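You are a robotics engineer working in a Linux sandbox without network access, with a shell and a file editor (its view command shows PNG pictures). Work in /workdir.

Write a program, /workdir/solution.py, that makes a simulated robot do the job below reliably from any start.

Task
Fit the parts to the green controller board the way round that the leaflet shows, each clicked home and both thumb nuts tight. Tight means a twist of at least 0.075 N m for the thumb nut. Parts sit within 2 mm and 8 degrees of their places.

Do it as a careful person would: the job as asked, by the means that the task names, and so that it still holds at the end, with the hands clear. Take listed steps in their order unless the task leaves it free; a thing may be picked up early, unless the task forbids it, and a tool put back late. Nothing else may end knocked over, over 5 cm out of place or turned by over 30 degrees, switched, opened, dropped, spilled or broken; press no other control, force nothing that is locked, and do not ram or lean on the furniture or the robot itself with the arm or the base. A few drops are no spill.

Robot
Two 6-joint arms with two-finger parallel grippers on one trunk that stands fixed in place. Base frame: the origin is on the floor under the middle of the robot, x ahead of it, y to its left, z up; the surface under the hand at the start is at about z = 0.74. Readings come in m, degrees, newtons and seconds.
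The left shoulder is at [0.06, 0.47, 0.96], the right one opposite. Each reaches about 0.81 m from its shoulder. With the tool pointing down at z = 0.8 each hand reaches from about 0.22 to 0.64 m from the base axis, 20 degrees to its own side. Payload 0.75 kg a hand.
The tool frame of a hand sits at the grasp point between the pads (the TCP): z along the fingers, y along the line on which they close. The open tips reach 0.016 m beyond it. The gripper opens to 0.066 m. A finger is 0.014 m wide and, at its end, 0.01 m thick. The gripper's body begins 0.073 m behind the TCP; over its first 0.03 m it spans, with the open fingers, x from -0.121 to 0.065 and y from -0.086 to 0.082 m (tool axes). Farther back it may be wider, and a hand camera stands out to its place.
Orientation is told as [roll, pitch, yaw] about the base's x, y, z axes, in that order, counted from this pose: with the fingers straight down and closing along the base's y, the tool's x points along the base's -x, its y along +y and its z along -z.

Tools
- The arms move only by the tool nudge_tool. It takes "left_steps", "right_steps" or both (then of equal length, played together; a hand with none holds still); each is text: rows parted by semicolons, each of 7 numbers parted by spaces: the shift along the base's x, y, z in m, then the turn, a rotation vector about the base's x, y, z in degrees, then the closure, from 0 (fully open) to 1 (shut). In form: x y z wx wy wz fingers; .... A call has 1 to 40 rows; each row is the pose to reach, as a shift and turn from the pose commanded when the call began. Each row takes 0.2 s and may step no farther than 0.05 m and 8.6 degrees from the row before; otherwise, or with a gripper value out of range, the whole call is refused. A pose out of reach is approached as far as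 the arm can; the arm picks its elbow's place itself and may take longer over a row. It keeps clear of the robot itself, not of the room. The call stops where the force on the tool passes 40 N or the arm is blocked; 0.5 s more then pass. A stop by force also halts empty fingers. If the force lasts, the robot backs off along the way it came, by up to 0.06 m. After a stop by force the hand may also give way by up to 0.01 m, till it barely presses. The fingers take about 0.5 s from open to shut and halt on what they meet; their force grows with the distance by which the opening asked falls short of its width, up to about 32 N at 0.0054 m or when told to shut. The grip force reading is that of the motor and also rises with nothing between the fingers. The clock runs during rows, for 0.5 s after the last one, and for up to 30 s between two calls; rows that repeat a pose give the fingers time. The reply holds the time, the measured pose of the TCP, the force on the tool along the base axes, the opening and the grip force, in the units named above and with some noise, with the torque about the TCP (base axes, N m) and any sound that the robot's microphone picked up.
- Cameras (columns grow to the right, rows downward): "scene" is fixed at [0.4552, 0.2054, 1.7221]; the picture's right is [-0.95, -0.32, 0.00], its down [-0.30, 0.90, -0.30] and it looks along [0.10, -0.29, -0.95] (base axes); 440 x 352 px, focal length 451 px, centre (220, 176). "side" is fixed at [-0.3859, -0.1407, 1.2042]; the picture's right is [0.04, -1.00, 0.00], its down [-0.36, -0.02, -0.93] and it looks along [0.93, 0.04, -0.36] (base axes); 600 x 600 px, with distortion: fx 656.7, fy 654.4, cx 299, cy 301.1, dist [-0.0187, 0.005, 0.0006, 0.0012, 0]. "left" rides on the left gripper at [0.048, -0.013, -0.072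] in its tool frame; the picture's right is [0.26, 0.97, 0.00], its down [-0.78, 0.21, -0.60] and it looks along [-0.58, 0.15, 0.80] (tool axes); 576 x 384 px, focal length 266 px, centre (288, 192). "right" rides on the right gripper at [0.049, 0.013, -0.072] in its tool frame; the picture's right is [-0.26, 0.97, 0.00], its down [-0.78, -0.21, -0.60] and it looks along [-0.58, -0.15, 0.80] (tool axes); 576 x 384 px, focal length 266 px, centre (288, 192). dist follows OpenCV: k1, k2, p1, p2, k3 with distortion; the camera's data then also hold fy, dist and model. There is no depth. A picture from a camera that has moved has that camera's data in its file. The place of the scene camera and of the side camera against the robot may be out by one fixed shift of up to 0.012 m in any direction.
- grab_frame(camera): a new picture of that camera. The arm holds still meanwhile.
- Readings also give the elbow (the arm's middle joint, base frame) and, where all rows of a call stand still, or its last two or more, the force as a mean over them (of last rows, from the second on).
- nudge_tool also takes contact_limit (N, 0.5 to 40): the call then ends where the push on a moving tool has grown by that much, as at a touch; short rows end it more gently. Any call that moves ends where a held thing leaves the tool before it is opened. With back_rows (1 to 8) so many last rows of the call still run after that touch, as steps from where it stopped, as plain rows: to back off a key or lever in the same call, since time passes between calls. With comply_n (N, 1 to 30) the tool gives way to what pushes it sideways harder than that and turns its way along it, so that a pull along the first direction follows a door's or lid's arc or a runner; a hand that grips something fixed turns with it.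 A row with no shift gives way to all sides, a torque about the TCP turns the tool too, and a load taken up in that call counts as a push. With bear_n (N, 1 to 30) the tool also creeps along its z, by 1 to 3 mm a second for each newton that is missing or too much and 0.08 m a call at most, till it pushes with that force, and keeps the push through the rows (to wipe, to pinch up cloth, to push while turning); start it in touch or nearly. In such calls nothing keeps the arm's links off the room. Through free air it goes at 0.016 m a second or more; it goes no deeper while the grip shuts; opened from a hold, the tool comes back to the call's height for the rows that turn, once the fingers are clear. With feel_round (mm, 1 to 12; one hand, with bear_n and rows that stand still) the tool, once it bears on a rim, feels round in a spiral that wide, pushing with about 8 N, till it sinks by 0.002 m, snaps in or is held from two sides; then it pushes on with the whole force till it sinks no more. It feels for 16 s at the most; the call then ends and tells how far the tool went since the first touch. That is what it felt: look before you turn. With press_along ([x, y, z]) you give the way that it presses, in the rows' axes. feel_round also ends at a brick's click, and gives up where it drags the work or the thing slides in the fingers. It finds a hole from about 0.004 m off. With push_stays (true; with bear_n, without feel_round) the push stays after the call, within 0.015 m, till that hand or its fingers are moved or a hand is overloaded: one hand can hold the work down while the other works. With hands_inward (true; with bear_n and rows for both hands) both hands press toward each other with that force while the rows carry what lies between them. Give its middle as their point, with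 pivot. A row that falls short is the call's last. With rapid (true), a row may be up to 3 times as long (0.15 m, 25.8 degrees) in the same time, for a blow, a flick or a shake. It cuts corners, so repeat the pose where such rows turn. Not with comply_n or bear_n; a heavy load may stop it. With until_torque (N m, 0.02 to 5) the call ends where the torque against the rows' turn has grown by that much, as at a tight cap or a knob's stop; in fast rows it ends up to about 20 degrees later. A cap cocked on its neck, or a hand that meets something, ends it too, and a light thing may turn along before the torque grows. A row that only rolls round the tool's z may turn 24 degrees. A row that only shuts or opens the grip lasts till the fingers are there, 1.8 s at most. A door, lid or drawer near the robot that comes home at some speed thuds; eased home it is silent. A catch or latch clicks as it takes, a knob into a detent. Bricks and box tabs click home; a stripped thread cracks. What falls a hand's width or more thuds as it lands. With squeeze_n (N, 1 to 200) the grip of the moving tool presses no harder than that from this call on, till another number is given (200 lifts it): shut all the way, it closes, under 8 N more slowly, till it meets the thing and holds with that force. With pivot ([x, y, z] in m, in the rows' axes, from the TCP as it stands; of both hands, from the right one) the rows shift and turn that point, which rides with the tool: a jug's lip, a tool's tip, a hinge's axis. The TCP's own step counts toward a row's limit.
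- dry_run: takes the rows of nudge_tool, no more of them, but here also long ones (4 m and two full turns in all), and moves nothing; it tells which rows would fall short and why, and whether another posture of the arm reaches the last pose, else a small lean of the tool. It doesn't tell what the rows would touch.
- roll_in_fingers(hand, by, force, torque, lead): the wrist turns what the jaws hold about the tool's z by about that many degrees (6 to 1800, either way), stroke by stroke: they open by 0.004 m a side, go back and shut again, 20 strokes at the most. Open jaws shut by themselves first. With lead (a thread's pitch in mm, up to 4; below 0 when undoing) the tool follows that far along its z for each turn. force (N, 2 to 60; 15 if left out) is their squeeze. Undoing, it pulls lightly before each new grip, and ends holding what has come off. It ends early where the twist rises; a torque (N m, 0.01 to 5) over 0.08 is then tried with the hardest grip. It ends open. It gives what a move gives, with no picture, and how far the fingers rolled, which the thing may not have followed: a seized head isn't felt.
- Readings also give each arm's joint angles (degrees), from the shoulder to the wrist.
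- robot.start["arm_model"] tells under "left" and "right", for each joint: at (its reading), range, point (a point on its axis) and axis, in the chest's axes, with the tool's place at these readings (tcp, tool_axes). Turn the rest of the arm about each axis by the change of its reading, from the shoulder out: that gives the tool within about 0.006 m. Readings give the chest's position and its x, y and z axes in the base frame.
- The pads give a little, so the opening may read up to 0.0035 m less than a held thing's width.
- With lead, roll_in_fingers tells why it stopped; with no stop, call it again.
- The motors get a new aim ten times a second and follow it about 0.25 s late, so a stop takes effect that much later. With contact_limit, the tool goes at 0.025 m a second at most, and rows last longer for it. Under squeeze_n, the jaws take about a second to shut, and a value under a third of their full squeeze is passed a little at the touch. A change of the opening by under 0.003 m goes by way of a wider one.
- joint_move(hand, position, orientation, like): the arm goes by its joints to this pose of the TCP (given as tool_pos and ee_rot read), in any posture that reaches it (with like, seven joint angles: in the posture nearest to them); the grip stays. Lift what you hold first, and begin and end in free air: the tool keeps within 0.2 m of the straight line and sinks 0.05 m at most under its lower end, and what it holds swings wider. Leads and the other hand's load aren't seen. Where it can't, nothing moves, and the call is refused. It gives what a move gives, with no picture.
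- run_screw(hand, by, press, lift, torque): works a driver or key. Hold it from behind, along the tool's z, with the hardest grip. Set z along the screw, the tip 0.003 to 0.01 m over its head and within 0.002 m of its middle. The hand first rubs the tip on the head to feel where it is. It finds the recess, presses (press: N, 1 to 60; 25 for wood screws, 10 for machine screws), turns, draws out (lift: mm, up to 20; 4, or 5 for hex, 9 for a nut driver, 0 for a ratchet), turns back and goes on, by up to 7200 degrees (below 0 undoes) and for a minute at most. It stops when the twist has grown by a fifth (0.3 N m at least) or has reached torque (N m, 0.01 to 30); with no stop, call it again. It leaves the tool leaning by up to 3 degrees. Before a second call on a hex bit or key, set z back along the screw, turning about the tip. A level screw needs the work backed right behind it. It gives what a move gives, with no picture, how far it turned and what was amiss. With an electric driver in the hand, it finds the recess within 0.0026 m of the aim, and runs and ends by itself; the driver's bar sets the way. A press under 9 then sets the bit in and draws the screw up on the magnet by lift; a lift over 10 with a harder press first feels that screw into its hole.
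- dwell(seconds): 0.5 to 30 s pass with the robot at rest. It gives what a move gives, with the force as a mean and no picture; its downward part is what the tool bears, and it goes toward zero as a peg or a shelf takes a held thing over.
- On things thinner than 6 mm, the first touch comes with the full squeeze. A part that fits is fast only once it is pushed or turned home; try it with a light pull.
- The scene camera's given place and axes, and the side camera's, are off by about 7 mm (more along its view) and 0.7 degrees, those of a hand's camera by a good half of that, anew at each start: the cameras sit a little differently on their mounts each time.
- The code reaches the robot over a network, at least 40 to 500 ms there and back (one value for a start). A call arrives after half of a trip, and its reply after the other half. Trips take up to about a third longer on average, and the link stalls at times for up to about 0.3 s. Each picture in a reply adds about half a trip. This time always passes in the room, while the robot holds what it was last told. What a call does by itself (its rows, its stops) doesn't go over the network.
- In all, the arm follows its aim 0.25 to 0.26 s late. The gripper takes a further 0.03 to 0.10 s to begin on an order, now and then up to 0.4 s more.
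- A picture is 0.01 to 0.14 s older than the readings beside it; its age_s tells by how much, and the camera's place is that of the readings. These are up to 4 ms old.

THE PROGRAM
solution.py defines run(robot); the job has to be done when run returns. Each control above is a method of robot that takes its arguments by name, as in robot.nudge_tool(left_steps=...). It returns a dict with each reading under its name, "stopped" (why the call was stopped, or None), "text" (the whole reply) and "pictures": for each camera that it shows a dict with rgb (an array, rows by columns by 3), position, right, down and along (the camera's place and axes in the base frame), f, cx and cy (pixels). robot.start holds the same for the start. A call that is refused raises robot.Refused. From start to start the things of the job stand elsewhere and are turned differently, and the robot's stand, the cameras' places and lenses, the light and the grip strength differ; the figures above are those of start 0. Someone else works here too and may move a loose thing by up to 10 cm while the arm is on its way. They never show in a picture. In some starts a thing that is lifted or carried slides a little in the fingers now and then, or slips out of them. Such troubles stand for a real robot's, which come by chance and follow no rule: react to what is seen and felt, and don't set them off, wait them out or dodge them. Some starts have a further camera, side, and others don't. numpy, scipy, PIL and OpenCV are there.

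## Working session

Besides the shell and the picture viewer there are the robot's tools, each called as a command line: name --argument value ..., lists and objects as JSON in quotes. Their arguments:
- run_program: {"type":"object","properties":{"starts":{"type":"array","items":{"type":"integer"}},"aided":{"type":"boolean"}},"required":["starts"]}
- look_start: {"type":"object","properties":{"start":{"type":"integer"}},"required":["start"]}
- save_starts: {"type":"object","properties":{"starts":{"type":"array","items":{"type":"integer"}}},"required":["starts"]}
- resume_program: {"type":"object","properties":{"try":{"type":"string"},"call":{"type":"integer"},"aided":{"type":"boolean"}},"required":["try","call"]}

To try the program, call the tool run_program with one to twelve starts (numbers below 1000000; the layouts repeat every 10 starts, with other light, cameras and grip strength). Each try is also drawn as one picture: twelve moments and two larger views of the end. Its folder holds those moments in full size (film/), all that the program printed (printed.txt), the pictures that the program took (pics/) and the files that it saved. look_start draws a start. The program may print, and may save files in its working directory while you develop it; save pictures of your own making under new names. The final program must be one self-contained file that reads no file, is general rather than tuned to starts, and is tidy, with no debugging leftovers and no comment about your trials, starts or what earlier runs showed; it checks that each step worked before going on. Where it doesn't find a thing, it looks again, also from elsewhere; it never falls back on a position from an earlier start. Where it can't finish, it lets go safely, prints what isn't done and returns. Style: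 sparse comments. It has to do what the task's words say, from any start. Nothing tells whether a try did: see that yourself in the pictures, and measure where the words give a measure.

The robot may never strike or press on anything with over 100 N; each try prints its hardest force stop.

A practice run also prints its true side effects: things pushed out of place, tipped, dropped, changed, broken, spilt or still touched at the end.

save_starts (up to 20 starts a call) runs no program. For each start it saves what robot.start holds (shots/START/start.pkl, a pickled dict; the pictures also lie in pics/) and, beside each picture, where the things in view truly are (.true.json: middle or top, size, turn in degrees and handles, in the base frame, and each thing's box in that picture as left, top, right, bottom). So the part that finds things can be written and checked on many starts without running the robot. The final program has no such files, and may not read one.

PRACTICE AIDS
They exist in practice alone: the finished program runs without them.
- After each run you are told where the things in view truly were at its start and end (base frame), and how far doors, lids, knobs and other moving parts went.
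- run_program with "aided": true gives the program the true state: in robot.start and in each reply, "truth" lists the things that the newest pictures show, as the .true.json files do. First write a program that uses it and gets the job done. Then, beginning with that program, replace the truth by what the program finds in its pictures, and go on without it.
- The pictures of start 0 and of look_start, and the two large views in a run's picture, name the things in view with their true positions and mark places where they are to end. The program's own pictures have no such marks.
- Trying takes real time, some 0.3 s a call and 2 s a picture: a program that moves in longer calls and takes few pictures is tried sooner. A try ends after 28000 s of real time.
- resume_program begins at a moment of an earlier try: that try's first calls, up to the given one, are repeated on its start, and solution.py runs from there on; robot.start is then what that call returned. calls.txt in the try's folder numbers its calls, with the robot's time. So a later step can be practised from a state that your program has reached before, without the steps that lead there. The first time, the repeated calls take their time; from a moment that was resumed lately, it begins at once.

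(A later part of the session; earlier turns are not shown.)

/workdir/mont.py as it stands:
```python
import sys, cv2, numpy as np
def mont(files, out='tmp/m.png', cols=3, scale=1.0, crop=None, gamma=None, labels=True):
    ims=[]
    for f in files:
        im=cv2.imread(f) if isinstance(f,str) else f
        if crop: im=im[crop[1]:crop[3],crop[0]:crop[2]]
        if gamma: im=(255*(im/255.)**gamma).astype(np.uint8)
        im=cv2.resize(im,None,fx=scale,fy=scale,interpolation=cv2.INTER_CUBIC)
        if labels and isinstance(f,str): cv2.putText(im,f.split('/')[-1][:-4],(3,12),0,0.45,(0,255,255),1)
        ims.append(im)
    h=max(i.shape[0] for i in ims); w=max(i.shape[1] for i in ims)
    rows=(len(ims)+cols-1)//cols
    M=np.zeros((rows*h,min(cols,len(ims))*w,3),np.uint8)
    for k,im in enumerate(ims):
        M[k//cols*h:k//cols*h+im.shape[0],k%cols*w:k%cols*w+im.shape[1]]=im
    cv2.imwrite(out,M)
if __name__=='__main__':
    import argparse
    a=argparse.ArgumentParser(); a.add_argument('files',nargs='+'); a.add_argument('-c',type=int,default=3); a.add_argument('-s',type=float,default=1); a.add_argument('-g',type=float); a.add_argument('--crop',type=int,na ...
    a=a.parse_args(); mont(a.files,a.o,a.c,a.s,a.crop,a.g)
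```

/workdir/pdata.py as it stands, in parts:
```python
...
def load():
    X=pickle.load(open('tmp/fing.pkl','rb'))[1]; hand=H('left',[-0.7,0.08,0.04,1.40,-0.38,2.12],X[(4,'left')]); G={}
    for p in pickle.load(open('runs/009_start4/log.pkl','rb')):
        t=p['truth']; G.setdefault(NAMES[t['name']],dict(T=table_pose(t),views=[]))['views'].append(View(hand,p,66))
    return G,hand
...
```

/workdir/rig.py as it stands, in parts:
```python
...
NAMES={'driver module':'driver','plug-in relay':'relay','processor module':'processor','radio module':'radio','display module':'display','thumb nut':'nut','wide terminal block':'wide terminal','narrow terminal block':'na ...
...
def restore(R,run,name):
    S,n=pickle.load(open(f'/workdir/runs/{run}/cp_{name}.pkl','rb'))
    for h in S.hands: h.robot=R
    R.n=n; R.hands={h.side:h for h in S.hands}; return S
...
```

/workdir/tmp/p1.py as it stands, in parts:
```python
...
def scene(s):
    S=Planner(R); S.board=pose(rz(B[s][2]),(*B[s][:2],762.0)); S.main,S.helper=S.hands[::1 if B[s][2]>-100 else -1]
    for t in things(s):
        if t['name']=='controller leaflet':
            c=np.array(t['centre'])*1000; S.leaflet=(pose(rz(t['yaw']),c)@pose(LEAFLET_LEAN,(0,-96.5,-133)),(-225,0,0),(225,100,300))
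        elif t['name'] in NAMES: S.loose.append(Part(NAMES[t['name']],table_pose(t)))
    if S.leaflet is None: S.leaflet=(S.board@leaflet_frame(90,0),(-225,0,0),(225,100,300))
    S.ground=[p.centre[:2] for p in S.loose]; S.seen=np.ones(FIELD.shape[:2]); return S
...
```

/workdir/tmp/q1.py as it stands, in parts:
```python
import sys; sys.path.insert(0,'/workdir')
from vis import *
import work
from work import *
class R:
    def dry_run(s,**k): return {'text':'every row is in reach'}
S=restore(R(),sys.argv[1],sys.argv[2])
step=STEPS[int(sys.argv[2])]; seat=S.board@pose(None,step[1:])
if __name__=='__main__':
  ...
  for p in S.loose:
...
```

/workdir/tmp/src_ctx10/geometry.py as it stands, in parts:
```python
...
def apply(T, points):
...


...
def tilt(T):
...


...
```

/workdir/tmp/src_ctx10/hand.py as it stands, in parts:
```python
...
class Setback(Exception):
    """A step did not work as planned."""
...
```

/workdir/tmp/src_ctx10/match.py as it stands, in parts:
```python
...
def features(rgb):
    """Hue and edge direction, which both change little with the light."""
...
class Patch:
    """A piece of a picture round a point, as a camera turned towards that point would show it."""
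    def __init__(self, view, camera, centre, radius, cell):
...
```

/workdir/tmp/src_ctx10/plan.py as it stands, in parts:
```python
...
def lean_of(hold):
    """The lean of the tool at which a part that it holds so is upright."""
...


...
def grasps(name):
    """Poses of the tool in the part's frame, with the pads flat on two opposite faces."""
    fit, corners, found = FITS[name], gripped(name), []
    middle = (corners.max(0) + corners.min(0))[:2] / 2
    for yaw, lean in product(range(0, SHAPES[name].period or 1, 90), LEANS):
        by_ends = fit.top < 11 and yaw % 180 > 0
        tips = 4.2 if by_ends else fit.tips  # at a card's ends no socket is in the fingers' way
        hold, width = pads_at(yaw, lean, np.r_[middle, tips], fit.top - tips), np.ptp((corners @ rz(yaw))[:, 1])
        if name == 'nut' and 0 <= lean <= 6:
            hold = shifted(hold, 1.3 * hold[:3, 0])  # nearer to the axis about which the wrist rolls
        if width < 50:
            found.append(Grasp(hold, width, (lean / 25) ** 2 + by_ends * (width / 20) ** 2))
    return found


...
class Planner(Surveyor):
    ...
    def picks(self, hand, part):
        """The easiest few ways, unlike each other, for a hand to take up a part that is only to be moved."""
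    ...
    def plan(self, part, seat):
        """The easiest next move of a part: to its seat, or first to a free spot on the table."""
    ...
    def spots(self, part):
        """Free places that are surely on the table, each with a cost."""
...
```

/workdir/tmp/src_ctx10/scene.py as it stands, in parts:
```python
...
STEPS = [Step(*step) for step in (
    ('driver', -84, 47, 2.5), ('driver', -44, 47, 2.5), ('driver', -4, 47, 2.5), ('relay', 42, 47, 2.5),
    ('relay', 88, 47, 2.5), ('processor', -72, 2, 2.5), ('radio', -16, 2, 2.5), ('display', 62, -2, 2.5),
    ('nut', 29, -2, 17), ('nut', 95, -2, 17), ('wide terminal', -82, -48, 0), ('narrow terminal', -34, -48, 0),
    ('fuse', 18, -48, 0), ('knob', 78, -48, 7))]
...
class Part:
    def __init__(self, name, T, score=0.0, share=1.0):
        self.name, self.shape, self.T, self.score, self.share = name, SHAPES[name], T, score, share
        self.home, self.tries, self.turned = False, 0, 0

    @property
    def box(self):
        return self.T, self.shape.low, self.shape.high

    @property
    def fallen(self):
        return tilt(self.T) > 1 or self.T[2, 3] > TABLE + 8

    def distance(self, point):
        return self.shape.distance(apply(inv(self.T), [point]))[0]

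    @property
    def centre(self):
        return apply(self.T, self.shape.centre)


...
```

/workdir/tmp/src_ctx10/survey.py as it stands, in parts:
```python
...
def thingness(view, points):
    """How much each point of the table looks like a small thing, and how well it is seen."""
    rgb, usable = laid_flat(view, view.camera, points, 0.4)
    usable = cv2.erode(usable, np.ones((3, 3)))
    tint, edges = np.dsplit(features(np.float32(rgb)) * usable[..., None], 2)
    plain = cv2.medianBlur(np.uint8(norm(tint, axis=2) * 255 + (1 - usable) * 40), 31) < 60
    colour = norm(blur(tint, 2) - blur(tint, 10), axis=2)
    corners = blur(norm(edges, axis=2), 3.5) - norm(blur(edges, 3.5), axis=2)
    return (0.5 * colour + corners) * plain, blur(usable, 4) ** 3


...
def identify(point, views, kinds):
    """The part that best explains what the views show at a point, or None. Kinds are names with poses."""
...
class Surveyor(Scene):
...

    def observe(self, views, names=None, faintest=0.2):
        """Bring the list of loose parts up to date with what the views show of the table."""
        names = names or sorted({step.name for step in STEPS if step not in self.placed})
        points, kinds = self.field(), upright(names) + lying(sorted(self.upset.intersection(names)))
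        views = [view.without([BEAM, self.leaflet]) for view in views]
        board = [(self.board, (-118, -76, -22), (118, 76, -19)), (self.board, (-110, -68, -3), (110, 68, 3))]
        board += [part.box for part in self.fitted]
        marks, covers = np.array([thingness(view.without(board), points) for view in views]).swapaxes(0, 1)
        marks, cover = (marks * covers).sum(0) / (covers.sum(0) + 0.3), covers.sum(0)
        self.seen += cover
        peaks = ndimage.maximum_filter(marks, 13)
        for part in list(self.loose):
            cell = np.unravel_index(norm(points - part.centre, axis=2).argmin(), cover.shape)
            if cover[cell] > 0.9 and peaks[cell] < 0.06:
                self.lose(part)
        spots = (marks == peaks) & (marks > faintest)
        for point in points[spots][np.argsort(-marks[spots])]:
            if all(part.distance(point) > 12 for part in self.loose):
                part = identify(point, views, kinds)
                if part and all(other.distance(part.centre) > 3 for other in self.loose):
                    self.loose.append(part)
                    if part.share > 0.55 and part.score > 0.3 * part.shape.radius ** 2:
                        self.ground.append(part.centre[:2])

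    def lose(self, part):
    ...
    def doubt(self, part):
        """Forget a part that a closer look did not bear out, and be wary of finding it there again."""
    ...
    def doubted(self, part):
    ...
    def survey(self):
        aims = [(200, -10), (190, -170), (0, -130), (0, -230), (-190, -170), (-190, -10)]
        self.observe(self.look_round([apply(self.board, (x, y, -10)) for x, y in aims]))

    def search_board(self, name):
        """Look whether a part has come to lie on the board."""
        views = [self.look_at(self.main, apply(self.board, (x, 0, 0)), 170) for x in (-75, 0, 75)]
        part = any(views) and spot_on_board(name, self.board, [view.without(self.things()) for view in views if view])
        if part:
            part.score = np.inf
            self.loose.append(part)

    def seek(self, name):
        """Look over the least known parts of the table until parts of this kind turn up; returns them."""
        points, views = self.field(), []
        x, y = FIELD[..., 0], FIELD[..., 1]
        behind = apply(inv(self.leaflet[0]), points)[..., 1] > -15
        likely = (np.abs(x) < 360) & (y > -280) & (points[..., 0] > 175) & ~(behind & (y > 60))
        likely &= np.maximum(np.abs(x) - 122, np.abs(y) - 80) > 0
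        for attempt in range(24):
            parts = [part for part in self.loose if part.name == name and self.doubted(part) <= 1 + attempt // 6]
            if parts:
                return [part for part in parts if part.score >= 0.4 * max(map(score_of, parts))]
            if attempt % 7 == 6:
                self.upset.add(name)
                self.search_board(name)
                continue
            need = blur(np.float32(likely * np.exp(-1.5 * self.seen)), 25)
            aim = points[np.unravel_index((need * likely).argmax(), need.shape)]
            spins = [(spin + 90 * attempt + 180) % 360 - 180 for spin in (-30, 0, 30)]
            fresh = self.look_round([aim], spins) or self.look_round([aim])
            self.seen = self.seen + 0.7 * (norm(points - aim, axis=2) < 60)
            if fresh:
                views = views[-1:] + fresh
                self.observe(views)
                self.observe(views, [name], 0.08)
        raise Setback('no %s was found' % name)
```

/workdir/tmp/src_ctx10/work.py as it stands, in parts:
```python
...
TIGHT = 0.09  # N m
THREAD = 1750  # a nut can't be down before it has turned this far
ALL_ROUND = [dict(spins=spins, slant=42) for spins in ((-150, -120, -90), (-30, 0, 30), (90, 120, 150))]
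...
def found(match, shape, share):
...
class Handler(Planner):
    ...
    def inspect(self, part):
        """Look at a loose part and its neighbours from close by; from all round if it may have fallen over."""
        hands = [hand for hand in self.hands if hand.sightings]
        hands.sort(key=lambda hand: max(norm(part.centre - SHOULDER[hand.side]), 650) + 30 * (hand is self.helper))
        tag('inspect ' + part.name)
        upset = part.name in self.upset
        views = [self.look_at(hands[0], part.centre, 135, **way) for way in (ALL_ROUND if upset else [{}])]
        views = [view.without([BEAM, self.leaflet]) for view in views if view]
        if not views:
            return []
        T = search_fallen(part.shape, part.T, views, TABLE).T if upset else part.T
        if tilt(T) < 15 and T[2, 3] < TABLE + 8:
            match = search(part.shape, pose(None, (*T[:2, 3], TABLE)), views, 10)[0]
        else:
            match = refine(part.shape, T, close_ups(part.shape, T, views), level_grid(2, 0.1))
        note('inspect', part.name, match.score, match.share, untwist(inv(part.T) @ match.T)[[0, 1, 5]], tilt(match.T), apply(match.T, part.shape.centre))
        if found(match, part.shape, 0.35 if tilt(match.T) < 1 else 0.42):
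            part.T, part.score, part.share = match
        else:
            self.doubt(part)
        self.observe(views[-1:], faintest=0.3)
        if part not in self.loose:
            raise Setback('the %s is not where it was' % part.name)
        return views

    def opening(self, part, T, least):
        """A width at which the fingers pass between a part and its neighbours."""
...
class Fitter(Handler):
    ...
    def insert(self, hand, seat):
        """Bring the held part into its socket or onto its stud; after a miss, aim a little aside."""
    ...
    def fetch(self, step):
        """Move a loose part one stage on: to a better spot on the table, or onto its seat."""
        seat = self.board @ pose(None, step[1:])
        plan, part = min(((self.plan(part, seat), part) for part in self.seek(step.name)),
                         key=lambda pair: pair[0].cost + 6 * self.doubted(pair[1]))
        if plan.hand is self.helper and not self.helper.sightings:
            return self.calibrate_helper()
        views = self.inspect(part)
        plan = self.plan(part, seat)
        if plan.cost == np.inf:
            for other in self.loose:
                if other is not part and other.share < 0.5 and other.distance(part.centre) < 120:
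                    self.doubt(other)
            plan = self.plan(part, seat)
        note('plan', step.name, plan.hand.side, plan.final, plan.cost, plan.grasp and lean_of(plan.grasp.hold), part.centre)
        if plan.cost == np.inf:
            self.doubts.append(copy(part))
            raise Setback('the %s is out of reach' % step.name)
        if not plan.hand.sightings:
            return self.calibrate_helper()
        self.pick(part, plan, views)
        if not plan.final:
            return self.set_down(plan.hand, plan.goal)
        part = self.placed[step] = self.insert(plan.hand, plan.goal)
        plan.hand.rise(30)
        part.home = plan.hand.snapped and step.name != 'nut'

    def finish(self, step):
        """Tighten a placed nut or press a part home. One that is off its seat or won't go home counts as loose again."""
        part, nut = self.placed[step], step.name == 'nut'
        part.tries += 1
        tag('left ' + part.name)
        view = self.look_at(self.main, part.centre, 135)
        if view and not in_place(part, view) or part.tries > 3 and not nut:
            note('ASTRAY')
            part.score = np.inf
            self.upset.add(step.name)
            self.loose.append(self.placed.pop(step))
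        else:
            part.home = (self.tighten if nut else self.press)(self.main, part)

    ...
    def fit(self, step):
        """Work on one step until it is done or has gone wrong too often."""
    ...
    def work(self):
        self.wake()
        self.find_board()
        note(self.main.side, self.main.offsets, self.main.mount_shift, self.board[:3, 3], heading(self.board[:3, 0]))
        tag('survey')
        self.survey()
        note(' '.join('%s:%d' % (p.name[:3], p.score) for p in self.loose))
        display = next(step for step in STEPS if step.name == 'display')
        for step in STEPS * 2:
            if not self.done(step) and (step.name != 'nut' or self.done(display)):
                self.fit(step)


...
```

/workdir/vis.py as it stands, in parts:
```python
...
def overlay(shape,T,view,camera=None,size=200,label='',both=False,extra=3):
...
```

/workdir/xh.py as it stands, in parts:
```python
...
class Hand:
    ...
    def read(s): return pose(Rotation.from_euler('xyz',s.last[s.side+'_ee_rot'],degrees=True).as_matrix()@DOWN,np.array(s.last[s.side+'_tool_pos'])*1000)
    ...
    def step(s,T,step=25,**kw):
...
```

```bash
cd /workdir && cat > tmp/ly3.py <<'E'
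import sys; sys.path.insert(0,'/workdir')
from vis import *
from work import *
O=pickle.load(open('tmp/ly1.pkl','rb'))+pickle.load(open('tmp/ly2.pkl','rb'))
def ring(o):
    sh=SHAPES[o['name']]; v=o['view']; c=apply(o['T'],sh.centre)
    P=Patch(v,v.camera,c,sh.radius+22,1.2); n=len(P.ticks); r=np.hypot(*np.meshgrid(P.ticks,P.ticks))*P.distance
    m=(r>sh.radius+3)&(r<sh.radius+20)&(P.usable[...,0]>0.5)
    tint=norm(P.features[...,:2],axis=2); e=norm(P.features[...,2:],axis=2)
    return m.sum()/((r>sh.radius+3)&(r<sh.radius+20)).sum(),(tint[m]>0.2).mean(),(e[m]>0.3).mean()
ims=[]
for o in O: o['ok']=o['on']==o['name']; o['ring']=ring(o)
for ok in (True,False):
    print('true' if ok else 'false')
    for o in sorted(O,key=lambda o:(o['name'],o['q'])):
        if o['ok']==ok and (not ok or o['q']<0.5):
            print(' ',o['name'][:6],'%.2f %.2f'%(o['q'],o['share']),'T' if tilt(o['T'])>1 else ' ',int(o['rng']),np.round(o['ring'],2),o['on'] or '',end=' |')
    print()
bad=[o for o in O if not o['ok']]
mont([overlay(SHAPES[o['name']],o['T'],o['view'],size=130,label='%s %.2f %.2f'%(o['name'][:3],o['q'],o['share']),extra=20) for o in bad[:72]],cols=12)
E
python tmp/ly3.py 2>&1 | cut -c1-4200
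```

```text
true
  displa 0.31 0.96   247 [0.64 0.   0.02] display |  displa 0.42 0.88   316 [0.9 0.  0. ] display |  driver 0.25 0.51   248 [1.   0.53 0.59] driver |  driver 0.35 0.72   334 [0.49 0.   0.12] driver |  driver 0.42 0.58   267 [0.8  0.04 0.13] driver |  driver 0.46 0.62   275 [0.55 0.05 0.17] driver |  nut 0.42 0.60 T 288 [0.46 0.33 0.35] nut |  radio 0.31 0.71   390 [0.43 0.   0.  ] radio |  wide t 0.14 0.56   204 [0.44 0.   0.11] wide terminal |  wide t 0.18 0.38 T 372 [0.46 0.19 0.18] wide terminal |  wide t 0.20 0.52 T 297 [0.66 0.   0.04] wide terminal |  wide t 0.34 0.48 T 372 [0.49 0.19 0.16] wide terminal |  wide t 0.37 0.52 T 375 [0.48 0.2  0.17] wide terminal |
false
  displa 0.12 0.54 T 196 [0.5  0.86 0.24]  |  displa 0.13 0.56 T 248 [0.74 0.51 0.51]  |  displa 0.13 0.53 T 218 [0.63 0.21 0.37]  |  displa 0.13 0.49 T 245 [0.74 0.53 0.36]  |  displa 0.14 0.54 T 245 [0.81 0.53 0.53]  |  displa 0.14 0.57 T 229 [0.7  0.31 0.19]  |  displa 0.14 0.56 T 244 [0.82 0.54 0.53]  |  displa 0.15 0.58 T 248 [0.74 0.51 0.52]  |  displa 0.18 0.59 T 249 [0.72 0.5  0.51]  |  driver 0.12 0.48   372 [0.57 0.   0.01]  |  driver 0.13 0.91 T 359 [0.44 0.   0.  ] wide terminal |  driver 0.15 0.69 T 405 [0.47 0.   0.21]  |  driver 0.16 0.48 T 249 [0.86 0.   0.08] radio |  driver 0.17 0.46   247 [0.95 0.07 0.13] processor |  driver 0.18 0.53 T 375 [0.83 0.03 0.33]  |  driver 0.20 0.46   259 [0.51 0.03 0.13] processor |  driver 0.23 0.38   233 [0.84 0.06 0.16] processor |  driver 0.23 0.80 T 513 [0.54 0.   0.14]  |  driver 0.24 0.60 T 243 [0.99 0.02 0.36] display |  driver 0.24 0.61 T 239 [1.   0.02 0.39] display |  driver 0.26 0.52 T 394 [0.98 0.06 0.19] display |  driver 0.26 0.46   333 [1.   0.04 0.09]  |  driver 0.28 0.61 T 337 [1. 0. 0.] wide terminal |  driver 0.28 0.49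 T 476 [0.52 0.   0.16] nut |  driver 0.30 0.54 T 245 [1. 0. 0.] radio |  driver 0.33 0.41 T 290 [0.29 0.86 0.31]  |  driver 0.37 0.63 T 236 [0.7 0.  0. ] radio |  driver 0.39 0.47 T 380 [0.92 0.06 0.1 ] radio |  driver 0.39 0.40 T 269 [1.   0.   0.04] radio |  driver 0.40 0.44 T 287 [0.67 0.   0.  ] radio |  driver 0.42 0.42 T 364 [1.   0.07 0.13] relay |  driver 0.46 0.72 T 241 [0.93 0.   0.02] radio |  driver 0.48 0.55 T 282 [0.55 0.01 0.09] relay |  driver 0.49 0.41 T 340 [1.   0.12 0.29] radio |  driver 0.55 0.45 T 488 [0.85 0.   0.  ] nut |  driver 0.56 0.46 T 403 [1.   0.18 0.18] radio |  driver 0.57 0.39 T 415 [0.79 0.13 0.16] nut |  driver 0.58 0.43 T 273 [0.74 0.37 0.13] relay |  driver 0.61 0.38 T 251 [0.98 0.07 0.23] relay |  driver 0.62 0.43 T 308 [0.86 0.04 0.24] relay |  driver 0.73 0.47 T 305 [0.65 0.01 0.08] relay |  driver 0.75 0.43 T 316 [0.78 0.   0.25] relay |  driver 0.84 0.53 T 302 [0.72 0.01 0.18] relay |  driver 0.87 0.54 T 313 [0.77 0.06 0.15] relay |  narrow 0.12 0.54 T 468 [0.83 0.24 0.2 ]  |  nut 0.17 0.57 T 287 [1.   0.15 0.25] wide terminal |  nut 0.39 0.43 T 485 [0.09 0.92 0.93]  |  nut 0.62 0.58 T 416 [0.48 0.31 0.29] radio |  nut 0.80 0.55 T 310 [0.62 0.   0.01] fuse |  nut 1.26 0.54   279 [1.   0.   0.01] fuse |  nut 1.35 0.39 T 261 [0.75 0.06 0.37] relay |  proces 0.19 0.57 T 358 [0.63 0.05 0.13]  |  radio 0.15 0.39 T 414 [0.65 0.32 0.39]  |  radio 0.21 0.39 T 643 [0.24 0.96 0.4 ]  |  radio 0.24 0.58 T 335 [0.48 0.   0.  ] relay |  radio 0.28 0.61 T 493 [0.98 0.24 0.19] driver |  radio 0.28 0.64 T 548 [0.46 0.14 0.39]  |  radio 0.35 0.45 T 309 [1. 0. 0.] fuse |  radio 0.42 0.54 T 327 [0.49 0.   0.  ] nut |  radio 0.49 0.47 T 292 [1.   0.   0.19] nut |  radio 0.60 0.64 T 416 [1. 0. 0.] fuse |  radio 0.66 0.58 T 367 [1.   0.   0.09] nut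 |  radio 0.67 0.53 T 360 [0.65 0.04 0.06] relay |  radio 0.69 0.45 T 513 [0.6  0.28 0.28]  |  radio 0.75 0.62 T 381 [0.71 0.07 0.16] relay |  radio 0.97 0.43 T 278 [1.   0.02 0.39] relay |  relay 0.36 0.40 T 245 [0.7  0.02 0.14] nut |  relay 0.36 0.47 T 237 [1. 0. 0.] radio |  relay 0.59 0.38   272 [1.   0.07 0.  ] fuse |  wide t 0.13 0.56 T 362 [0.45 0.   0.01] narrow terminal |  wide t 0.14 0.57 T 362 [0.44 0.   0.01] narrow terminal |  wide t 0.15 0.61 T 365 [0.44 0.   0.02] narrow terminal |  wide t 0.34 0.45 T 251 [0.74 0.02 0.18] narrow terminal |  wide t 0.35 0.39 T 323 [1. 0. 0.] narrow terminal |  wide t 0.37 0.40 T 356 [1. 0. 0.] narrow terminal |  wide t 0.54 0.52 T 431 [0.7 0.  0. ] narrow terminal |  wide t 0.61 0.52 T 430 [0.72 0.   0.  ] narrow terminal |
```

View /workdir/tmp/m.png

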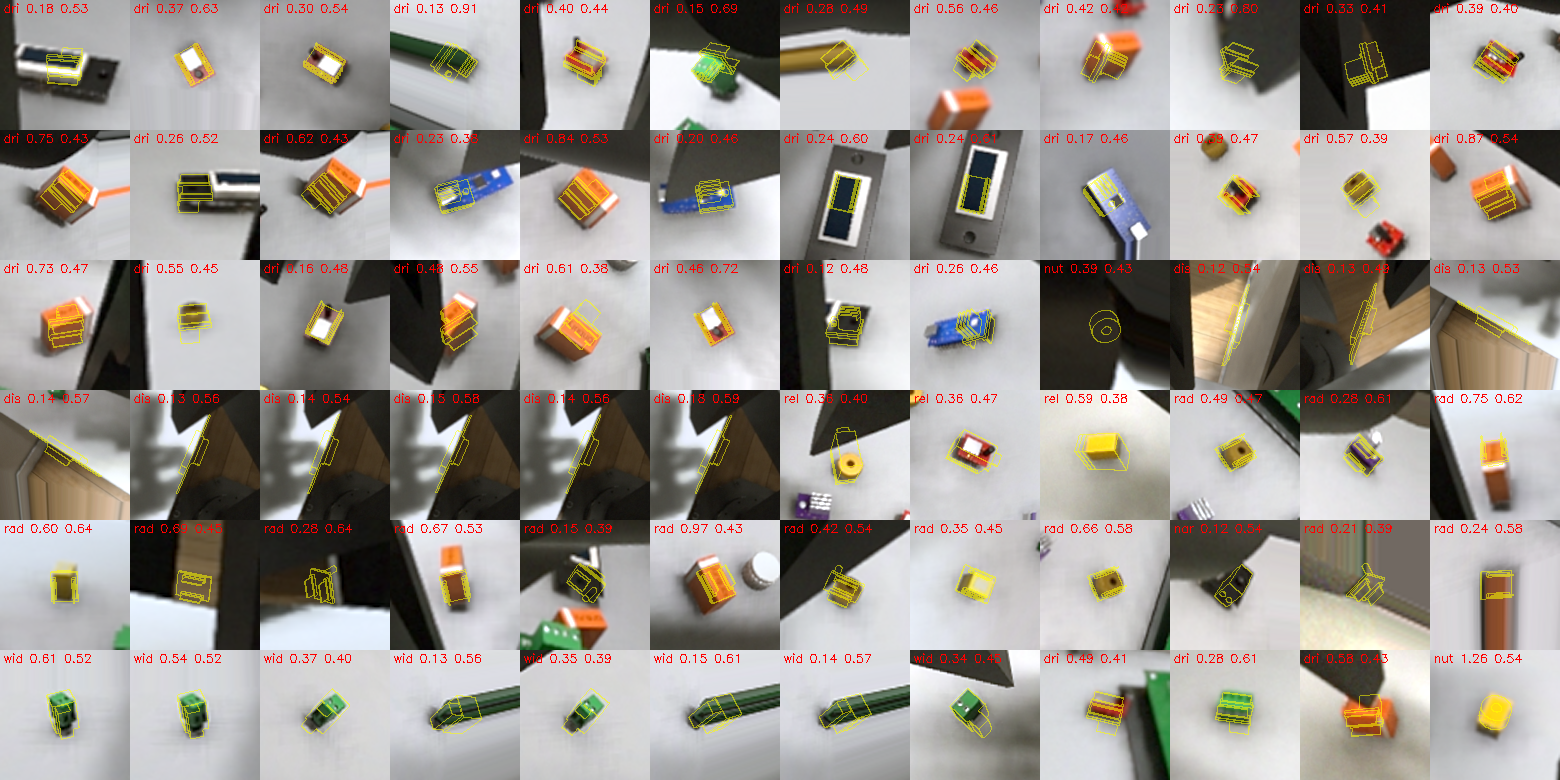

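```bash
cd /workdir && cat > tmp/q2.py <<'E'
import sys; sys.argv=['','033_start96','7']; sys.path.insert(0,'/workdir/tmp')
from q1 import *
S=restore(R(),'033_start96',10); S.failures=[]
keep=[(534,-31),(523,127),(501,-288),(583,74),(476,-28),(431,-121),(339,-11),(462,35)]
S.loose=[p for p in S.loose if any(norm(p.centre[:2]-k)<3 for k in keep)]
for drop in ([],['fuse']):
    S.loose=[p for p in S.loose if p.name not in drop]
    p=next(p for p in S.loose if p.name=='display')
    t=time.time(); pl=S.plan(p,seat); print('plan',pl.cost,pl.hand.side,pl.final,pl.goal is not None and pl.goal[:3,3],time.time()-t)
    for h in S.hands: print(h.side,[(round(lean_of(f.grasp.hold)),round(f.grasp.width),round(f.cost,1)) for f in S.picks(h,p) if f.cost<np.inf])
    print('spots',[s[:2].round().astype(int).tolist() for s,c in S.spots(p)])
print(np.array(S.ground).round())
E
python tmp/q2.py
```

```text
plan inf right False False 1.260692834854126
left [(36, 39, np.float64(4.8)), (-30, 39, np.float64(5.3)), (48, 37, np.float64(5.8)), (27, 45, np.float64(5.9)), (-27, 48, np.float64(6.7)), (45, 45, np.float64(7.3)), (36, 53, np.float64(8.5)), (24, 58, np.float64(9.0))]
right []
spots [[528, 57], [578, 75], [562, 58], [545, 41], [595, 58], [579, 41], [376, -198], [393, -215], [377, -232], [360, -249], [410, -232], [394, -249], [377, -266], [360, -283], [343, -300], [428, -249], [411, -266], [394, -283], [377, -300], [360, -317], [343, -334], [428, -283], [411, -300], [394, -317], [428, -317]]
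plan inf right False False 1.3398921489715576
left [(36, 39, np.float64(4.8)), (-30, 39, np.float64(5.3)), (48, 37, np.float64(5.8)), (27, 45, np.float64(5.9)), (-27, 48, np.float64(6.7)), (45, 45, np.float64(7.3)), (36, 53, np.float64(8.5)), (24, 58, np.float64(9.0))]
right []
spots [[528, 57], [578, 75], [562, 58], [545, 41], [595, 58], [579, 41], [376, -198], [393, -215], [377, -232], [360, -249], [410, -232], [394, -249], [377, -266], [360, -283], [343, -300], [428, -249], [411, -266], [394, -283], [377, -300], [360, -317], [343, -334], [445, -266], [428, -283], [411, -300], [394, -317], [462, -282], [445, -299], [428, -317], [479, -299]]
[[ 534.  -31.]
 [ 507.  -74.]
 [ 523.  127.]
 [ 462.   37.]
 [ 585.   76.]
 [ 319. -344.]
 [ 462.   35.]
 [ 531.  117.]
 [ 519.  113.]
 [ 525.  -48.]]
```

```bash
cd /workdir && python - <<'E'
import glob,re
import numpy as np
rows=[]
for f in sorted(glob.glob('runs/03[23]*/notes.txt')):
    plan=down=None
    for l in open(f):
        w=l.replace('[',' ').replace(']',' ').split()
        if len(w)<2: continue
        if w[1]=='plan': plan=w
        if w[1]=='down': down=w
        if w[1]=='width' and plan[2]=='driver' and plan[4]=='True':
            rows.append((f.split('/')[1],float(plan[6]),float(down[4]),float(down[5]),float(w[3]),float(w[2])))
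for r in rows:
    if r[5]>1 or abs(r[1])>20: print(r)
a=np.array([r[1:] for r in rows]); print(len(a)); print('lean hist',np.unique(a[:,0],return_counts=True))
print('down z err',np.percentile(a[:,1],[5,50,95]),'Tz',np.percentile(a[:,3],[5,50,95]))
E
grep -n "MISS" -B7 runs/033_start96/notes.txt | sed -n 1,60p | cut -c1-120
```

```text
('032_start80', -24.0, 0.2, 0.23, 0.23, -1.0)
('032_start82', 30.0, -1.5, -0.25, -0.08, -1.5)
('032_start83', -24.0, 1.2, 0.19, 0.08, 5.8)
('032_start83', -24.0, 1.6, 0.51, 0.11, -1.2)
('032_start86', -36.0, 0.6, 0.86, -0.43, 6.0)
('032_start86', 36.0, 0.5, 0.74, 0.72, -0.8)
('032_start86', -24.0, -0.1, -0.22, -0.06, -0.7)
('032_start88', -24.0, 0.4, 0.59, 0.42, -1.0)
('032_start88', -24.0, 0.6, 0.32, 0.33, -0.7)
('032_start89', -24.0, -0.0, 0.56, 0.25, -1.1)
('033_start103', -24.0, -1.4, 0.03, 0.15, -1.0)
('033_start113', -24.0, 2.1, 0.51, 0.33, 6.0)
('033_start113', 24.0, 1.5, -0.0, 0.06, -1.2)
('033_start90', -24.0, 0.6, 0.43, 0.33, -0.7)
('033_start92', 30.0, -0.7, -0.42, -0.27, -1.2)
('033_start93', -24.0, -0.7, 0.13, 0.12, -1.3)
('033_start96', -36.0, 0.8, 0.56, 0.32, 6.0)
('033_start96', -36.0, -0.8, 2.66, 2.14, 6.2)
('033_start96', -36.0, 0.8, 0.15, -0.67, 6.0)
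('033_start96', 36.0, 0.2, 1.98, 1.92, -0.8)
('033_start96', -24.0, -0.7, 0.53, 0.63, 5.6)
('033_start96', 24.0, 0.0, 1.98, 2.15, -0.9)
('033_start98', -24.0, 1.1, 0.0, -0.25, -1.1)
('033_start98', -24.0, -0.5, -0.11, -0.09, -1.2)
('033_start99', -24.0, 1.7, 0.63, 0.82, 6.1)
('033_start99', -24.0, -1.1, 0.33, 0.38, -0.9)
73
lean hist (array([-36., -24., -18., -12.,  -6.,  -0.,   3.,  12.,  24.,  30.,  36.]), array([ 4, 16,  4, 16, 21,  3,  1,  2,  2,  2,  2]))
down z err [-1.04  0.1   1.44] Tz [-0.258  0.19   1.278]
171-492   board 32 [0.2 -0.7 -1.2 0.1 1.0 -0.0]
172-496   over [0.1 -0.1 -0.8] (0, 0)
173-497     in [-0.6 -0.3 6.5] 8.20
174-498     0 [-0.7 -0.2 6.0] 12 False
175-499     5 [-0.5 0.0 5.5] 17 False
176-500     5 [-0.5 0.1 5.4] 17 False
177-501     5 [-0.4 0.2 5.4] 20 False
178:501 MISS
179-506   hand 103 0.62 -0.10
180-506   board 31 [0.6 -0.9 -1.2 0.0 0.9 -0.0]
181-510   over [0.7 0.6 0.6] (-1.7, 0)
182-511     in [-0.7 -0.2 6.5] 12
183-512     0 [0.8 -0.2 6.0] 14 False
184-513     5 [0.7 0.2 5.6] 18 False
185-514     5 [0.8 0.2 5.6] 20 False
186:514 MISS
187-519   hand 122 0.62 -0.10
188-519   board 37 [0.3 -0.6 -1.4 0.1 1.0 -0.1]
189-523   over [-0.0 -0.7 -1.0] (1.7, 0)
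190-524     in [0.8 -0.6 6.8] 7.20
191-525     0 [-1.7 -0.6 6.2] 10 False
192-526     5 [-1.8 -0.5 5.7] 13 False
193-527     5 [-1.9 -0.3 5.5] 19 False
194:527 MISS
195-532   hand 126 0.64 -0.00
196-532   board 35 [0.4 -0.7 -1.0 0.1 0.9 -0.1]
197-536   over [-0.5 0.7 -1.0] (0, -1.2)
198-537     in [-0.6 -0.4 6.4] 8.80
199-538     0 [-0.6 0.8 5.9] 12 False
200-539     5 [-0.4 0.9 5.4] 14 False
201-540     5 [-0.4 0.9 5.3] 18 False
202:540 MISS
--
204-545   board 34 [0.5 -0.8 -1.2 0.0 0.9 -0.1]
205-549   over [0.1 0.4 -0.5] (0, 1.2)
206-550     in [0.2 2.3 5.5] 8.30
207-551     0 [-0.2 1.2 5.4] 15 False
208-552     5 [-0.7 1.3 5.3] 16 False
209-553     5 [-0.6 1.4 5.3] 16 False
210-554     5 [-0.7 1.5 5.1] 23 False
211:554 MISS
```

```bash
cd /workdir && sed -n 155,172p runs/033_start96/notes.txt | cut -c1-120; sed -n 212,245p runs/033_start96/notes.txt | cut -c1-120; python - <<'E'
import sys; sys.path.insert(0,'/workdir')
from rig import *
L=load('033_start96',False)
for p in L['log']:
    if 470<p['n']<620: print(p['n'],p['tag'],[(np.round(np.array(t['centre'])*1000).astype(int).tolist(),t['yaw'],t['tilt']) for t in p['truth'] if NAMES.get(t['name'])=='radio'])
E
python sh2.py 033_start96 n489 n492 n506 n590 n593 -r -c 3 -s 0.9
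```

```text
456   board None [0.0 0.0 0.0 0.0 0.0 -0.0]
460   over [0.6 -0.1 -1.2] (0, 0)
461     in [0.1 -0.6 6.9] 8.10
462     0 [-0.6 -0.6 6.4] 8.60 False
463     5 [-0.9 -0.4 6.3] 12 False
464     5 [-0.9 -0.3 5.3] 14 False
465     5 [0.1 -0.6 1.5] 15 True
468 STEP 6 radio
472 inspect radio 301 0.71 [-5.6 4.0 4.5] 0.00 [451.0 -335.1 751.5]
472 plan radio right True 1.39 -18 [451.0 -335.1 751.5]
477   sight 271 0.68 [0.7 0.1 -1.5]
486   down [0.0 -0.4 0.5] 0.29
487   sight 257 0.60 [0.6 -0.1 1.6]
488   width -1.10 0.59 -0.08
489   hand 150 0.54 0.80
492   hand 104 0.64 -0.10
492   board 32 [0.2 -0.7 -1.2 0.1 1.0 -0.0]
496   over [0.1 -0.1 -0.8] (0, 0)
556 SETBACK the radio did not go in
560   hand 192 0.74 -0.00
564   set down [1.5 1.9 0.2]
580 inspect radio 193 0.45 [-1.3 -0.4 0.4] 0.00 [341.9 -300.9 751.5]
580 plan radio right True 5.12 -12 [341.9 -300.9 751.5]
583   sight 295 0.75 [-0.2 -0.6 0.1]
587   down [-0.3 -0.0 0.4] 2.10
588   sight 266 0.68 [0.5 0.2 -0.4]
589   width -1.00 1.60 0.28
590   hand 170 0.65 0.80
593   hand 118 0.43 0.20
593   board 25 [0.6 -1.0 -1.4 -0.1 0.8 -0.1]
607   over [-1.2 -0.6 -2.4] (0, 0)
608     in [-1.2 0.2 8.5] 7.70
609     0 [-1.3 0.2 8.2] 11 False
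610     5 [-1.8 0.5 7.5] 15 False
611     5 [-0.7 0.5 3.8] 16 True
614 STEP 7 display
619 inspect display 934 0.89 [2.3 -1.0 0.9] 0.00 [583.5 74.0 748.0]
619 plan display right False inf None [583.5 74.0 748.0]
619 SETBACK the display is out of reach
623 inspect display 773 0.76 [-0.1 -0.3 -0.5] 0.00 [583.2 74.1 748.0]
623 plan display right False inf None [583.2 74.1 748.0]
623 SETBACK the display is out of reach
644 inspect display 918 0.87 [0.5 -0.1 -0.2] 0.00 [583.1 73.7 748.0]
644 plan display right False inf None [583.1 73.7 748.0]
644 SETBACK the display is out of reach
682 inspect display 16 0.34 [37.3 -33.8 -160.1] 127 [765.1 279.6 758.3]
682 SETBACK the display is not where it was
716 inspect display 35 0.38 [1.3 -18.8 -163.5] 149 [731.8 300.8 758.0]
716 SETBACK the display is not where it was
761 inspect display 750 0.84 [-0.3 0.1 0.2] 0.00 [583.2 74.0 748.0]
761 plan display right False inf None [583.2 74.0 748.0]
761 SETBACK the display is out of reach
472 inspect radio [([450, -335, 751], 116.0, 0)]
477 hover radio [([450, -335, 751], 116.0, 0)]
487 down radio [([450, -335, 751], 116.0, 0)]
489 shut radio [([452, -335, 752], 116.0, 0)]
492 over radio [([596, -146, 833], -135.0, 1)]
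506 over radio [([597, -146, 833], -135.0, 1)]
519 over radio [([598, -145, 833], -135.0, 2)]
532 over radio [([597, -147, 834], -135.0, 2)]
545 over radio [([596, -145, 833], -134.0, 2)]
560 over radio [([344, -298, 835], 20.0, 3)]
572 inspect radio [([342, -300, 751], 20.0, 0)]
576 inspect radio [([342, -300, 751], 20.0, 0)]
580 inspect radio [([342, -300, 751], 20.0, 0)]
583 hover radio [([342, -300, 751], 20.0, 0)]
588 down radio [([342, -300, 751], 20.0, 0)]
590 shut radio [([341, -301, 752], 21.0, 1)]
593 over radio [([594, -147, 830], -135.0, 2)]
619 inspect display [([597, -146, 777], -135.0, 2)]
```

View /workdir/tmp/m.png

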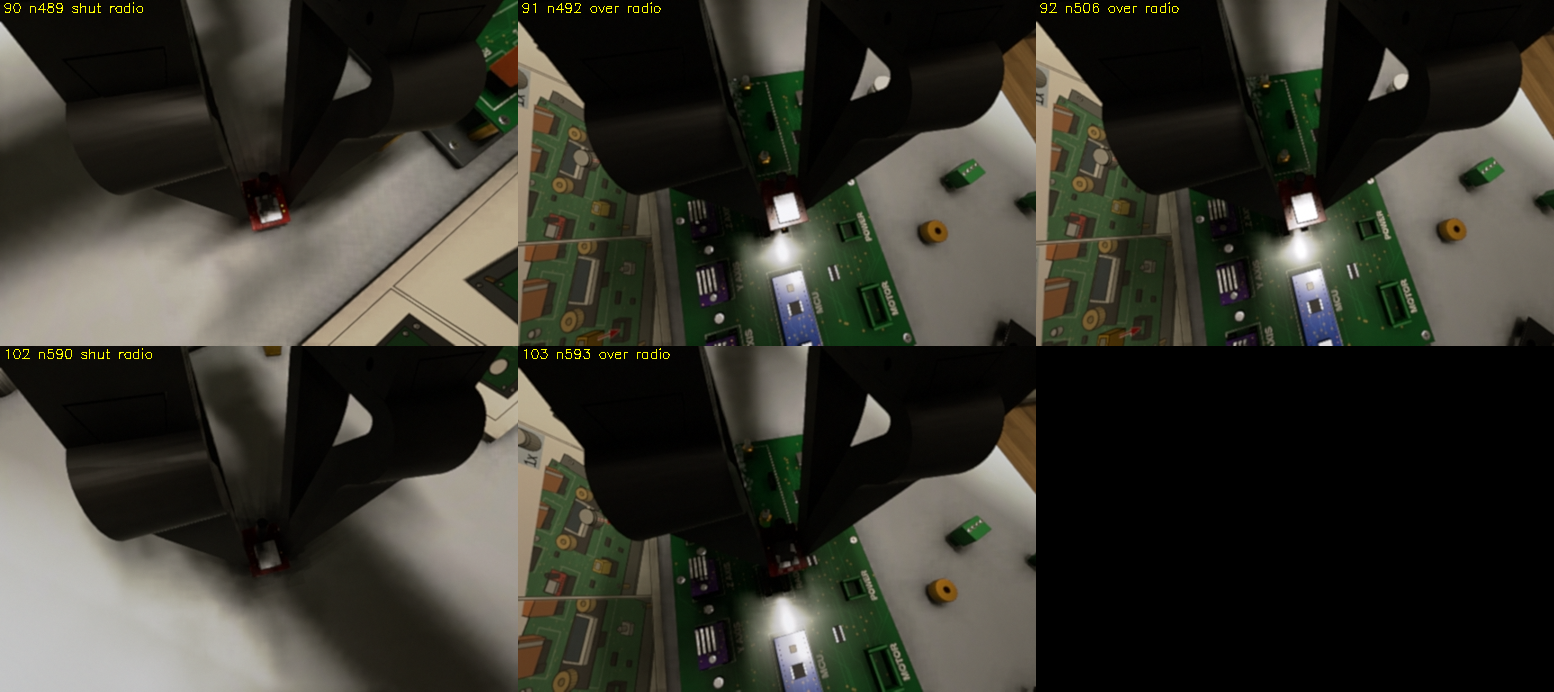

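```bash
cd /workdir && python - <<'E'
import re
def sub(f,a,b,n=1):
    s=open(f).read(); assert s.count(a)==n,(f,a,s.count(a)); open(f,'w').write(s.replace(a,b))
# scene
sub('src/scene.py',"""        self.home, self.tries, self.turned = False, 0, 0
""","""        self.sure = share > 0.55 and score > 0.3 * self.shape.radius ** 2
        self.home, self.tries, self.turned = False, 0, 0
""")
sub('src/scene.py',"def __init__(self, name, T, score=0.0, share=1.0):","def __init__(self, name, T, score=np.inf, share=1.0):")
# survey
sub('src/survey.py',"""    def observe(self, views, names=None, faintest=0.2):
        \"\"\"Bring the list of loose parts up to date with what the views show of the table.\"\"\"
        names = names or sorted({step.name for step in STEPS if step not in self.placed})
""","""    def observe(self, views, faintest):
        \"\"\"Bring the list of loose parts up to date with what the views show of the table.\"\"\"
        names = sorted({step.name for step in STEPS if step not in self.placed})
""")
sub('src/survey.py',"""            if all(part.distance(point) > 12 for part in self.loose):
                part = identify(point, views, kinds)
                if part and all(other.distance(part.centre) > 3 for other in self.loose):
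                    self.loose.append(part)
                    if part.share > 0.55 and part.score > 0.3 * part.shape.radius ** 2:
                        self.ground.append(part.centre[:2])
""","""            if not any(part.sure and part.distance(point) < 12 for part in self.loose):
                part = identify(point, views, kinds)
                if part:
                    self.admit(part)

    def admit(self, part):
        \"\"\"List a part, unless what is listed at its place fits the pictures about as well.\"\"\"
        rivals = [other for other in self.loose if part.clashes(other)]
        if all(part.score > 1.2 * other.score for other in rivals):
            self.affirm(part, part.sure)

    def affirm(self, part, sure=True):
        part.sure = sure
        self.loose = [other for other in self.loose if not part.clashes(other)] + [part]
        if sure and part.T[2, 3] < TABLE + 20:
            self.ground.append(part.centre[:2])
""")
sub('src/scene.py',"""    @property
    def centre(self):
        return apply(self.T, self.shape.centre)
""","""    def clashes(self, other):
        gap = min(self.distance(other.centre), other.distance(self.centre))
        return gap < (12 if other.name == self.name else 2)

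    @property
    def centre(self):
        return apply(self.T, self.shape.centre)
""")
sub('src/survey.py',"for x, y in aims]))","for x, y in aims]), 0.2)")
sub('src/survey.py',"""                self.observe(views)
                self.observe(views, [name], 0.08)
""","""                self.observe(views, 0.08)
""")
# work
sub('src/work.py',"THREAD = 1750","THREAD = 2050")
sub('src/work.py',"        upset = part.name in self.upset\n","        upset = part.name in self.upset or self.doubted(part)\n")
sub('src/work.py',"""            part.T, part.score, part.share = match
        else:
            self.doubt(part)
        self.observe(views[-1:], faintest=0.3)
""","""            part.T, part.score, part.share = match
            self.affirm(part)
        else:
            self.doubt(part)
        self.observe(views[-1:], 0.3)
""")
sub('src/work.py',"""        part.score = np.inf
        self.loose.append(part)
        if part.fallen:""","""        self.loose.append(part)
        if part.fallen:""")
sub('src/work.py',"""            part.score = np.inf
            self.upset.add(step.name)""","""            self.upset.add(step.name)""")
sub('src/work.py',"for step in STEPS * 2:","for step in STEPS * 3:")
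E
grep -n "score\b" src/*.py | grep -v "match.py" | cut -c1-170
```

```text
src/board.py:67:        _, score, _, (j, i) = cv2.minMaxLoc(cv2.filter2D(green, -1, wanted / np.abs(wanted).sum(),
src/board.py:69:        if score > best[0]:
src/board.py:70:            best = (score, pose(rz(yaw), points[i, j]))
src/board.py:95:            score = cv2.matchTemplate(around, patch, cv2.TM_CCOEFF_NORMED)
src/board.py:96:            _, best, _, (j, i) = cv2.minMaxLoc(score[1:-1, 1:-1])
src/board.py:97:            s = score[i:i + 3, j:j + 3]
src/scene.py:31:    def __init__(self, name, T, score=np.inf, share=1.0):
src/scene.py:32:        self.name, self.shape, self.T, self.score, self.share = name, SHAPES[name], T, score, share
src/scene.py:33:        self.sure = share > 0.55 and score > 0.3 * self.shape.radius ** 2
src/survey.py:79:    guesses.sort(key=lambda guess: -guess[1].score)
src/survey.py:83:        if guess.share > 0.1 and guess.score > 0.5 * guesses[0][1].score:
src/survey.py:88:    return best if best and best.share > 0.38 and best.score > 0.12 * best.shape.radius ** 2 else None
src/survey.py:100:    parts = [part for part in parts if part and part.score > 0.25 * shape.radius ** 2
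src/survey.py:144:        score, board = spot_board(far) if far else (0, None)
src/survey.py:145:        if score < 0.5:
src/survey.py:151:        score, seen = spot_board(view)
src/survey.py:205:        if all(part.score > 1.2 * other.score for other in rivals):
src/survey.py:245:            part.score = np.inf
src/survey.py:258:                return [part for part in parts if part.score >= 0.4 * max(map(score_of, parts))]
src/work.py:18:    return match.share > share and match.score > 0.04 * shape.radius ** 2
src/work.py:23:    note('  placed', match.score / part.shape.radius ** 2, match.share, (inv(part.T) @ match.T)[:2, 3])
src/work.py:55:    note('  hand', match.score, match.share, shift)
src/work.py:77:        note('inspect', part.name, match.score, match.share, untwist(inv(part.T) @ match.T)[[0, 1, 5]], tilt(match.T), apply(match.T, part.shape.centre))
src/work.py:79:            part.T, part.score, part.share = match
src/work.py:103:        note('  sight', match.score, match.share, change[[0, 1, 5]])
src/work.py:444:        note(' '.join('%s:%d' % (p.name[:3], p.score) for p in self.loose))
```

```bash
cd /workdir && python - <<'E'
def sub(f,a,b,n=1):
    s=open(f).read(); assert s.count(a)==n,(f,a,s.count(a)); open(f,'w').write(s.replace(a,b))
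sub('src/survey.py',"""        rivals = [other for other in self.loose if part.clashes(other)]
        if all(part.score > 1.2 * other.score for other in rivals):
            self.affirm(part, part.sure)

    def affirm(self, part, sure=True):
        part.sure = sure
        self.loose = [other for other in self.loose if not part.clashes(other)] + [part]
        if sure and part.T[2, 3] < TABLE + 20:
            self.ground.append(part.centre[:2])
""","""        if all(part.score > other.score for other in self.loose if part.clashes(other)):
            self.enter(part)

    def enter(self, part):
        self.loose = [other for other in self.loose if not part.clashes(other)] + [part]
        if part.sure:
            self.ground.append(part.centre[:2])
""")
sub('src/survey.py',"unless what is listed at its place fits the pictures about as well.","unless what is listed at its place has fitted the pictures better.")
sub('src/survey.py',"""    plain = cv2.medianBlur(np.uint8(norm(tint, axis=2) * 255 + (1 - usable) * 40), 31) < 60
""","""    plain = cv2.medianBlur(np.uint8(norm(tint, axis=2) * 255 + (1 - usable) * 40), 31) < 60
    plain = ndimage.minimum_filter(plain, 13)
""")
sub('src/work.py',"""        upset = part.name in self.upset or self.doubted(part)
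""","""        if self.doubted(part):
            self.upset.add(part.name)
        upset = part.name in self.upset
""")
sub('src/work.py',"""        if found(match, part.shape, 0.35 if tilt(match.T) < 1 else 0.42):
            part.T, part.score, part.share = match
            self.affirm(part)
        else:
            self.doubt(part)
        self.observe(views[-1:], 0.3)
        if part not in self.loose:
            raise Setback('the %s is not where it was' % part.name)
        return views
""","""        seen = found(match, part.shape, 0.35 if tilt(match.T) < 1 else 0.42)
        if seen:
            # From so close, an unsure part has to stand comparison with all the other kinds again.
            part.T, part.score = match.T, np.inf if part.sure or upset else 0
        else:
            self.doubt(part)
        self.observe(views[-1:], 0.3)
        if not (seen and any(other.name == part.name and part.clashes(other) for other in self.loose)):
            raise Setback('the %s is not where it was' % part.name)
        part.score, part.share, part.sure = match.score, match.share, True
        self.enter(part)
        return views
""")
sub('src/work.py',"if other is not part and other.share < 0.5 and other.distance(part.centre) < 120:","if not other.sure and other.distance(part.centre) < 120:")
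sub('src/work.py',"""            self.doubts.append(copy(part))
""","""            self.doubts.append(copy(part))
""")
# plan
sub('src/plan.py',"""        tips = 4.2 if by_ends else fit.tips  # at a card's ends no socket is in the fingers' way
""","""        tips = 4.2 if by_ends else fit.tips  # at a card's ends no socket is in the fingers' way
        if name == 'driver':
            tips += 0.4 + max(0, -lean) / 18  # the tips have to pass over the card
""")
E
grep -n "share" src/work.py src/plan.py src/survey.py src/scene.py | cut -c1-150
```

```text
src/work.py:17:def found(match, shape, share):
src/work.py:18:    return match.share > share and match.score > 0.04 * shape.radius ** 2
src/work.py:23:    note('  placed', match.score / part.shape.radius ** 2, match.share, (inv(part.T) @ match.T)[:2, 3])
src/work.py:24:    return match.share > 0.25 and norm(match.T - part.T) < (4.5 if part.name == 'nut' else 2.4)
src/work.py:55:    note('  hand', match.score, match.share, shift)
src/work.py:56:    return shift * way if match.share > 0.22 and abs(shift) < 4.8 else None
src/work.py:79:        note('inspect', part.name, match.score, match.share, untwist(inv(part.T) @ match.T)[[0, 1, 5]], tilt(match.T), apply(match.T, p
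src/work.py:89:        part.score, part.share, part.sure = match.score, match.share, True
src/work.py:108:        note('  sight', match.score, match.share, change[[0, 1, 5]])
src/survey.py:55:        share = view.shows(project(view.camera, point + level_grid(20, 10))).mean()
src/survey.py:56:        return share ** 3 / max(norm(view.camera[:3, 3] - point), 120)
src/survey.py:84:        if guess.share > 0.1 and guess.score > 0.5 * guesses[0][1].score:
src/survey.py:89:    return best if best and best.share > 0.38 and best.score > 0.12 * best.shape.radius ** 2 else None
src/scene.py:31:    def __init__(self, name, T, score=np.inf, share=1.0):
src/scene.py:32:        self.name, self.shape, self.T, self.score, self.share = name, SHAPES[name], T, score, share
src/scene.py:33:        self.sure = share > 0.55 and score > 0.3 * self.shape.radius ** 2
src/scene.py:133:        eased = [a + share * (b - a) for a, b in zip([hand.aim] + way, way) for share in (0.04, 1)]
```

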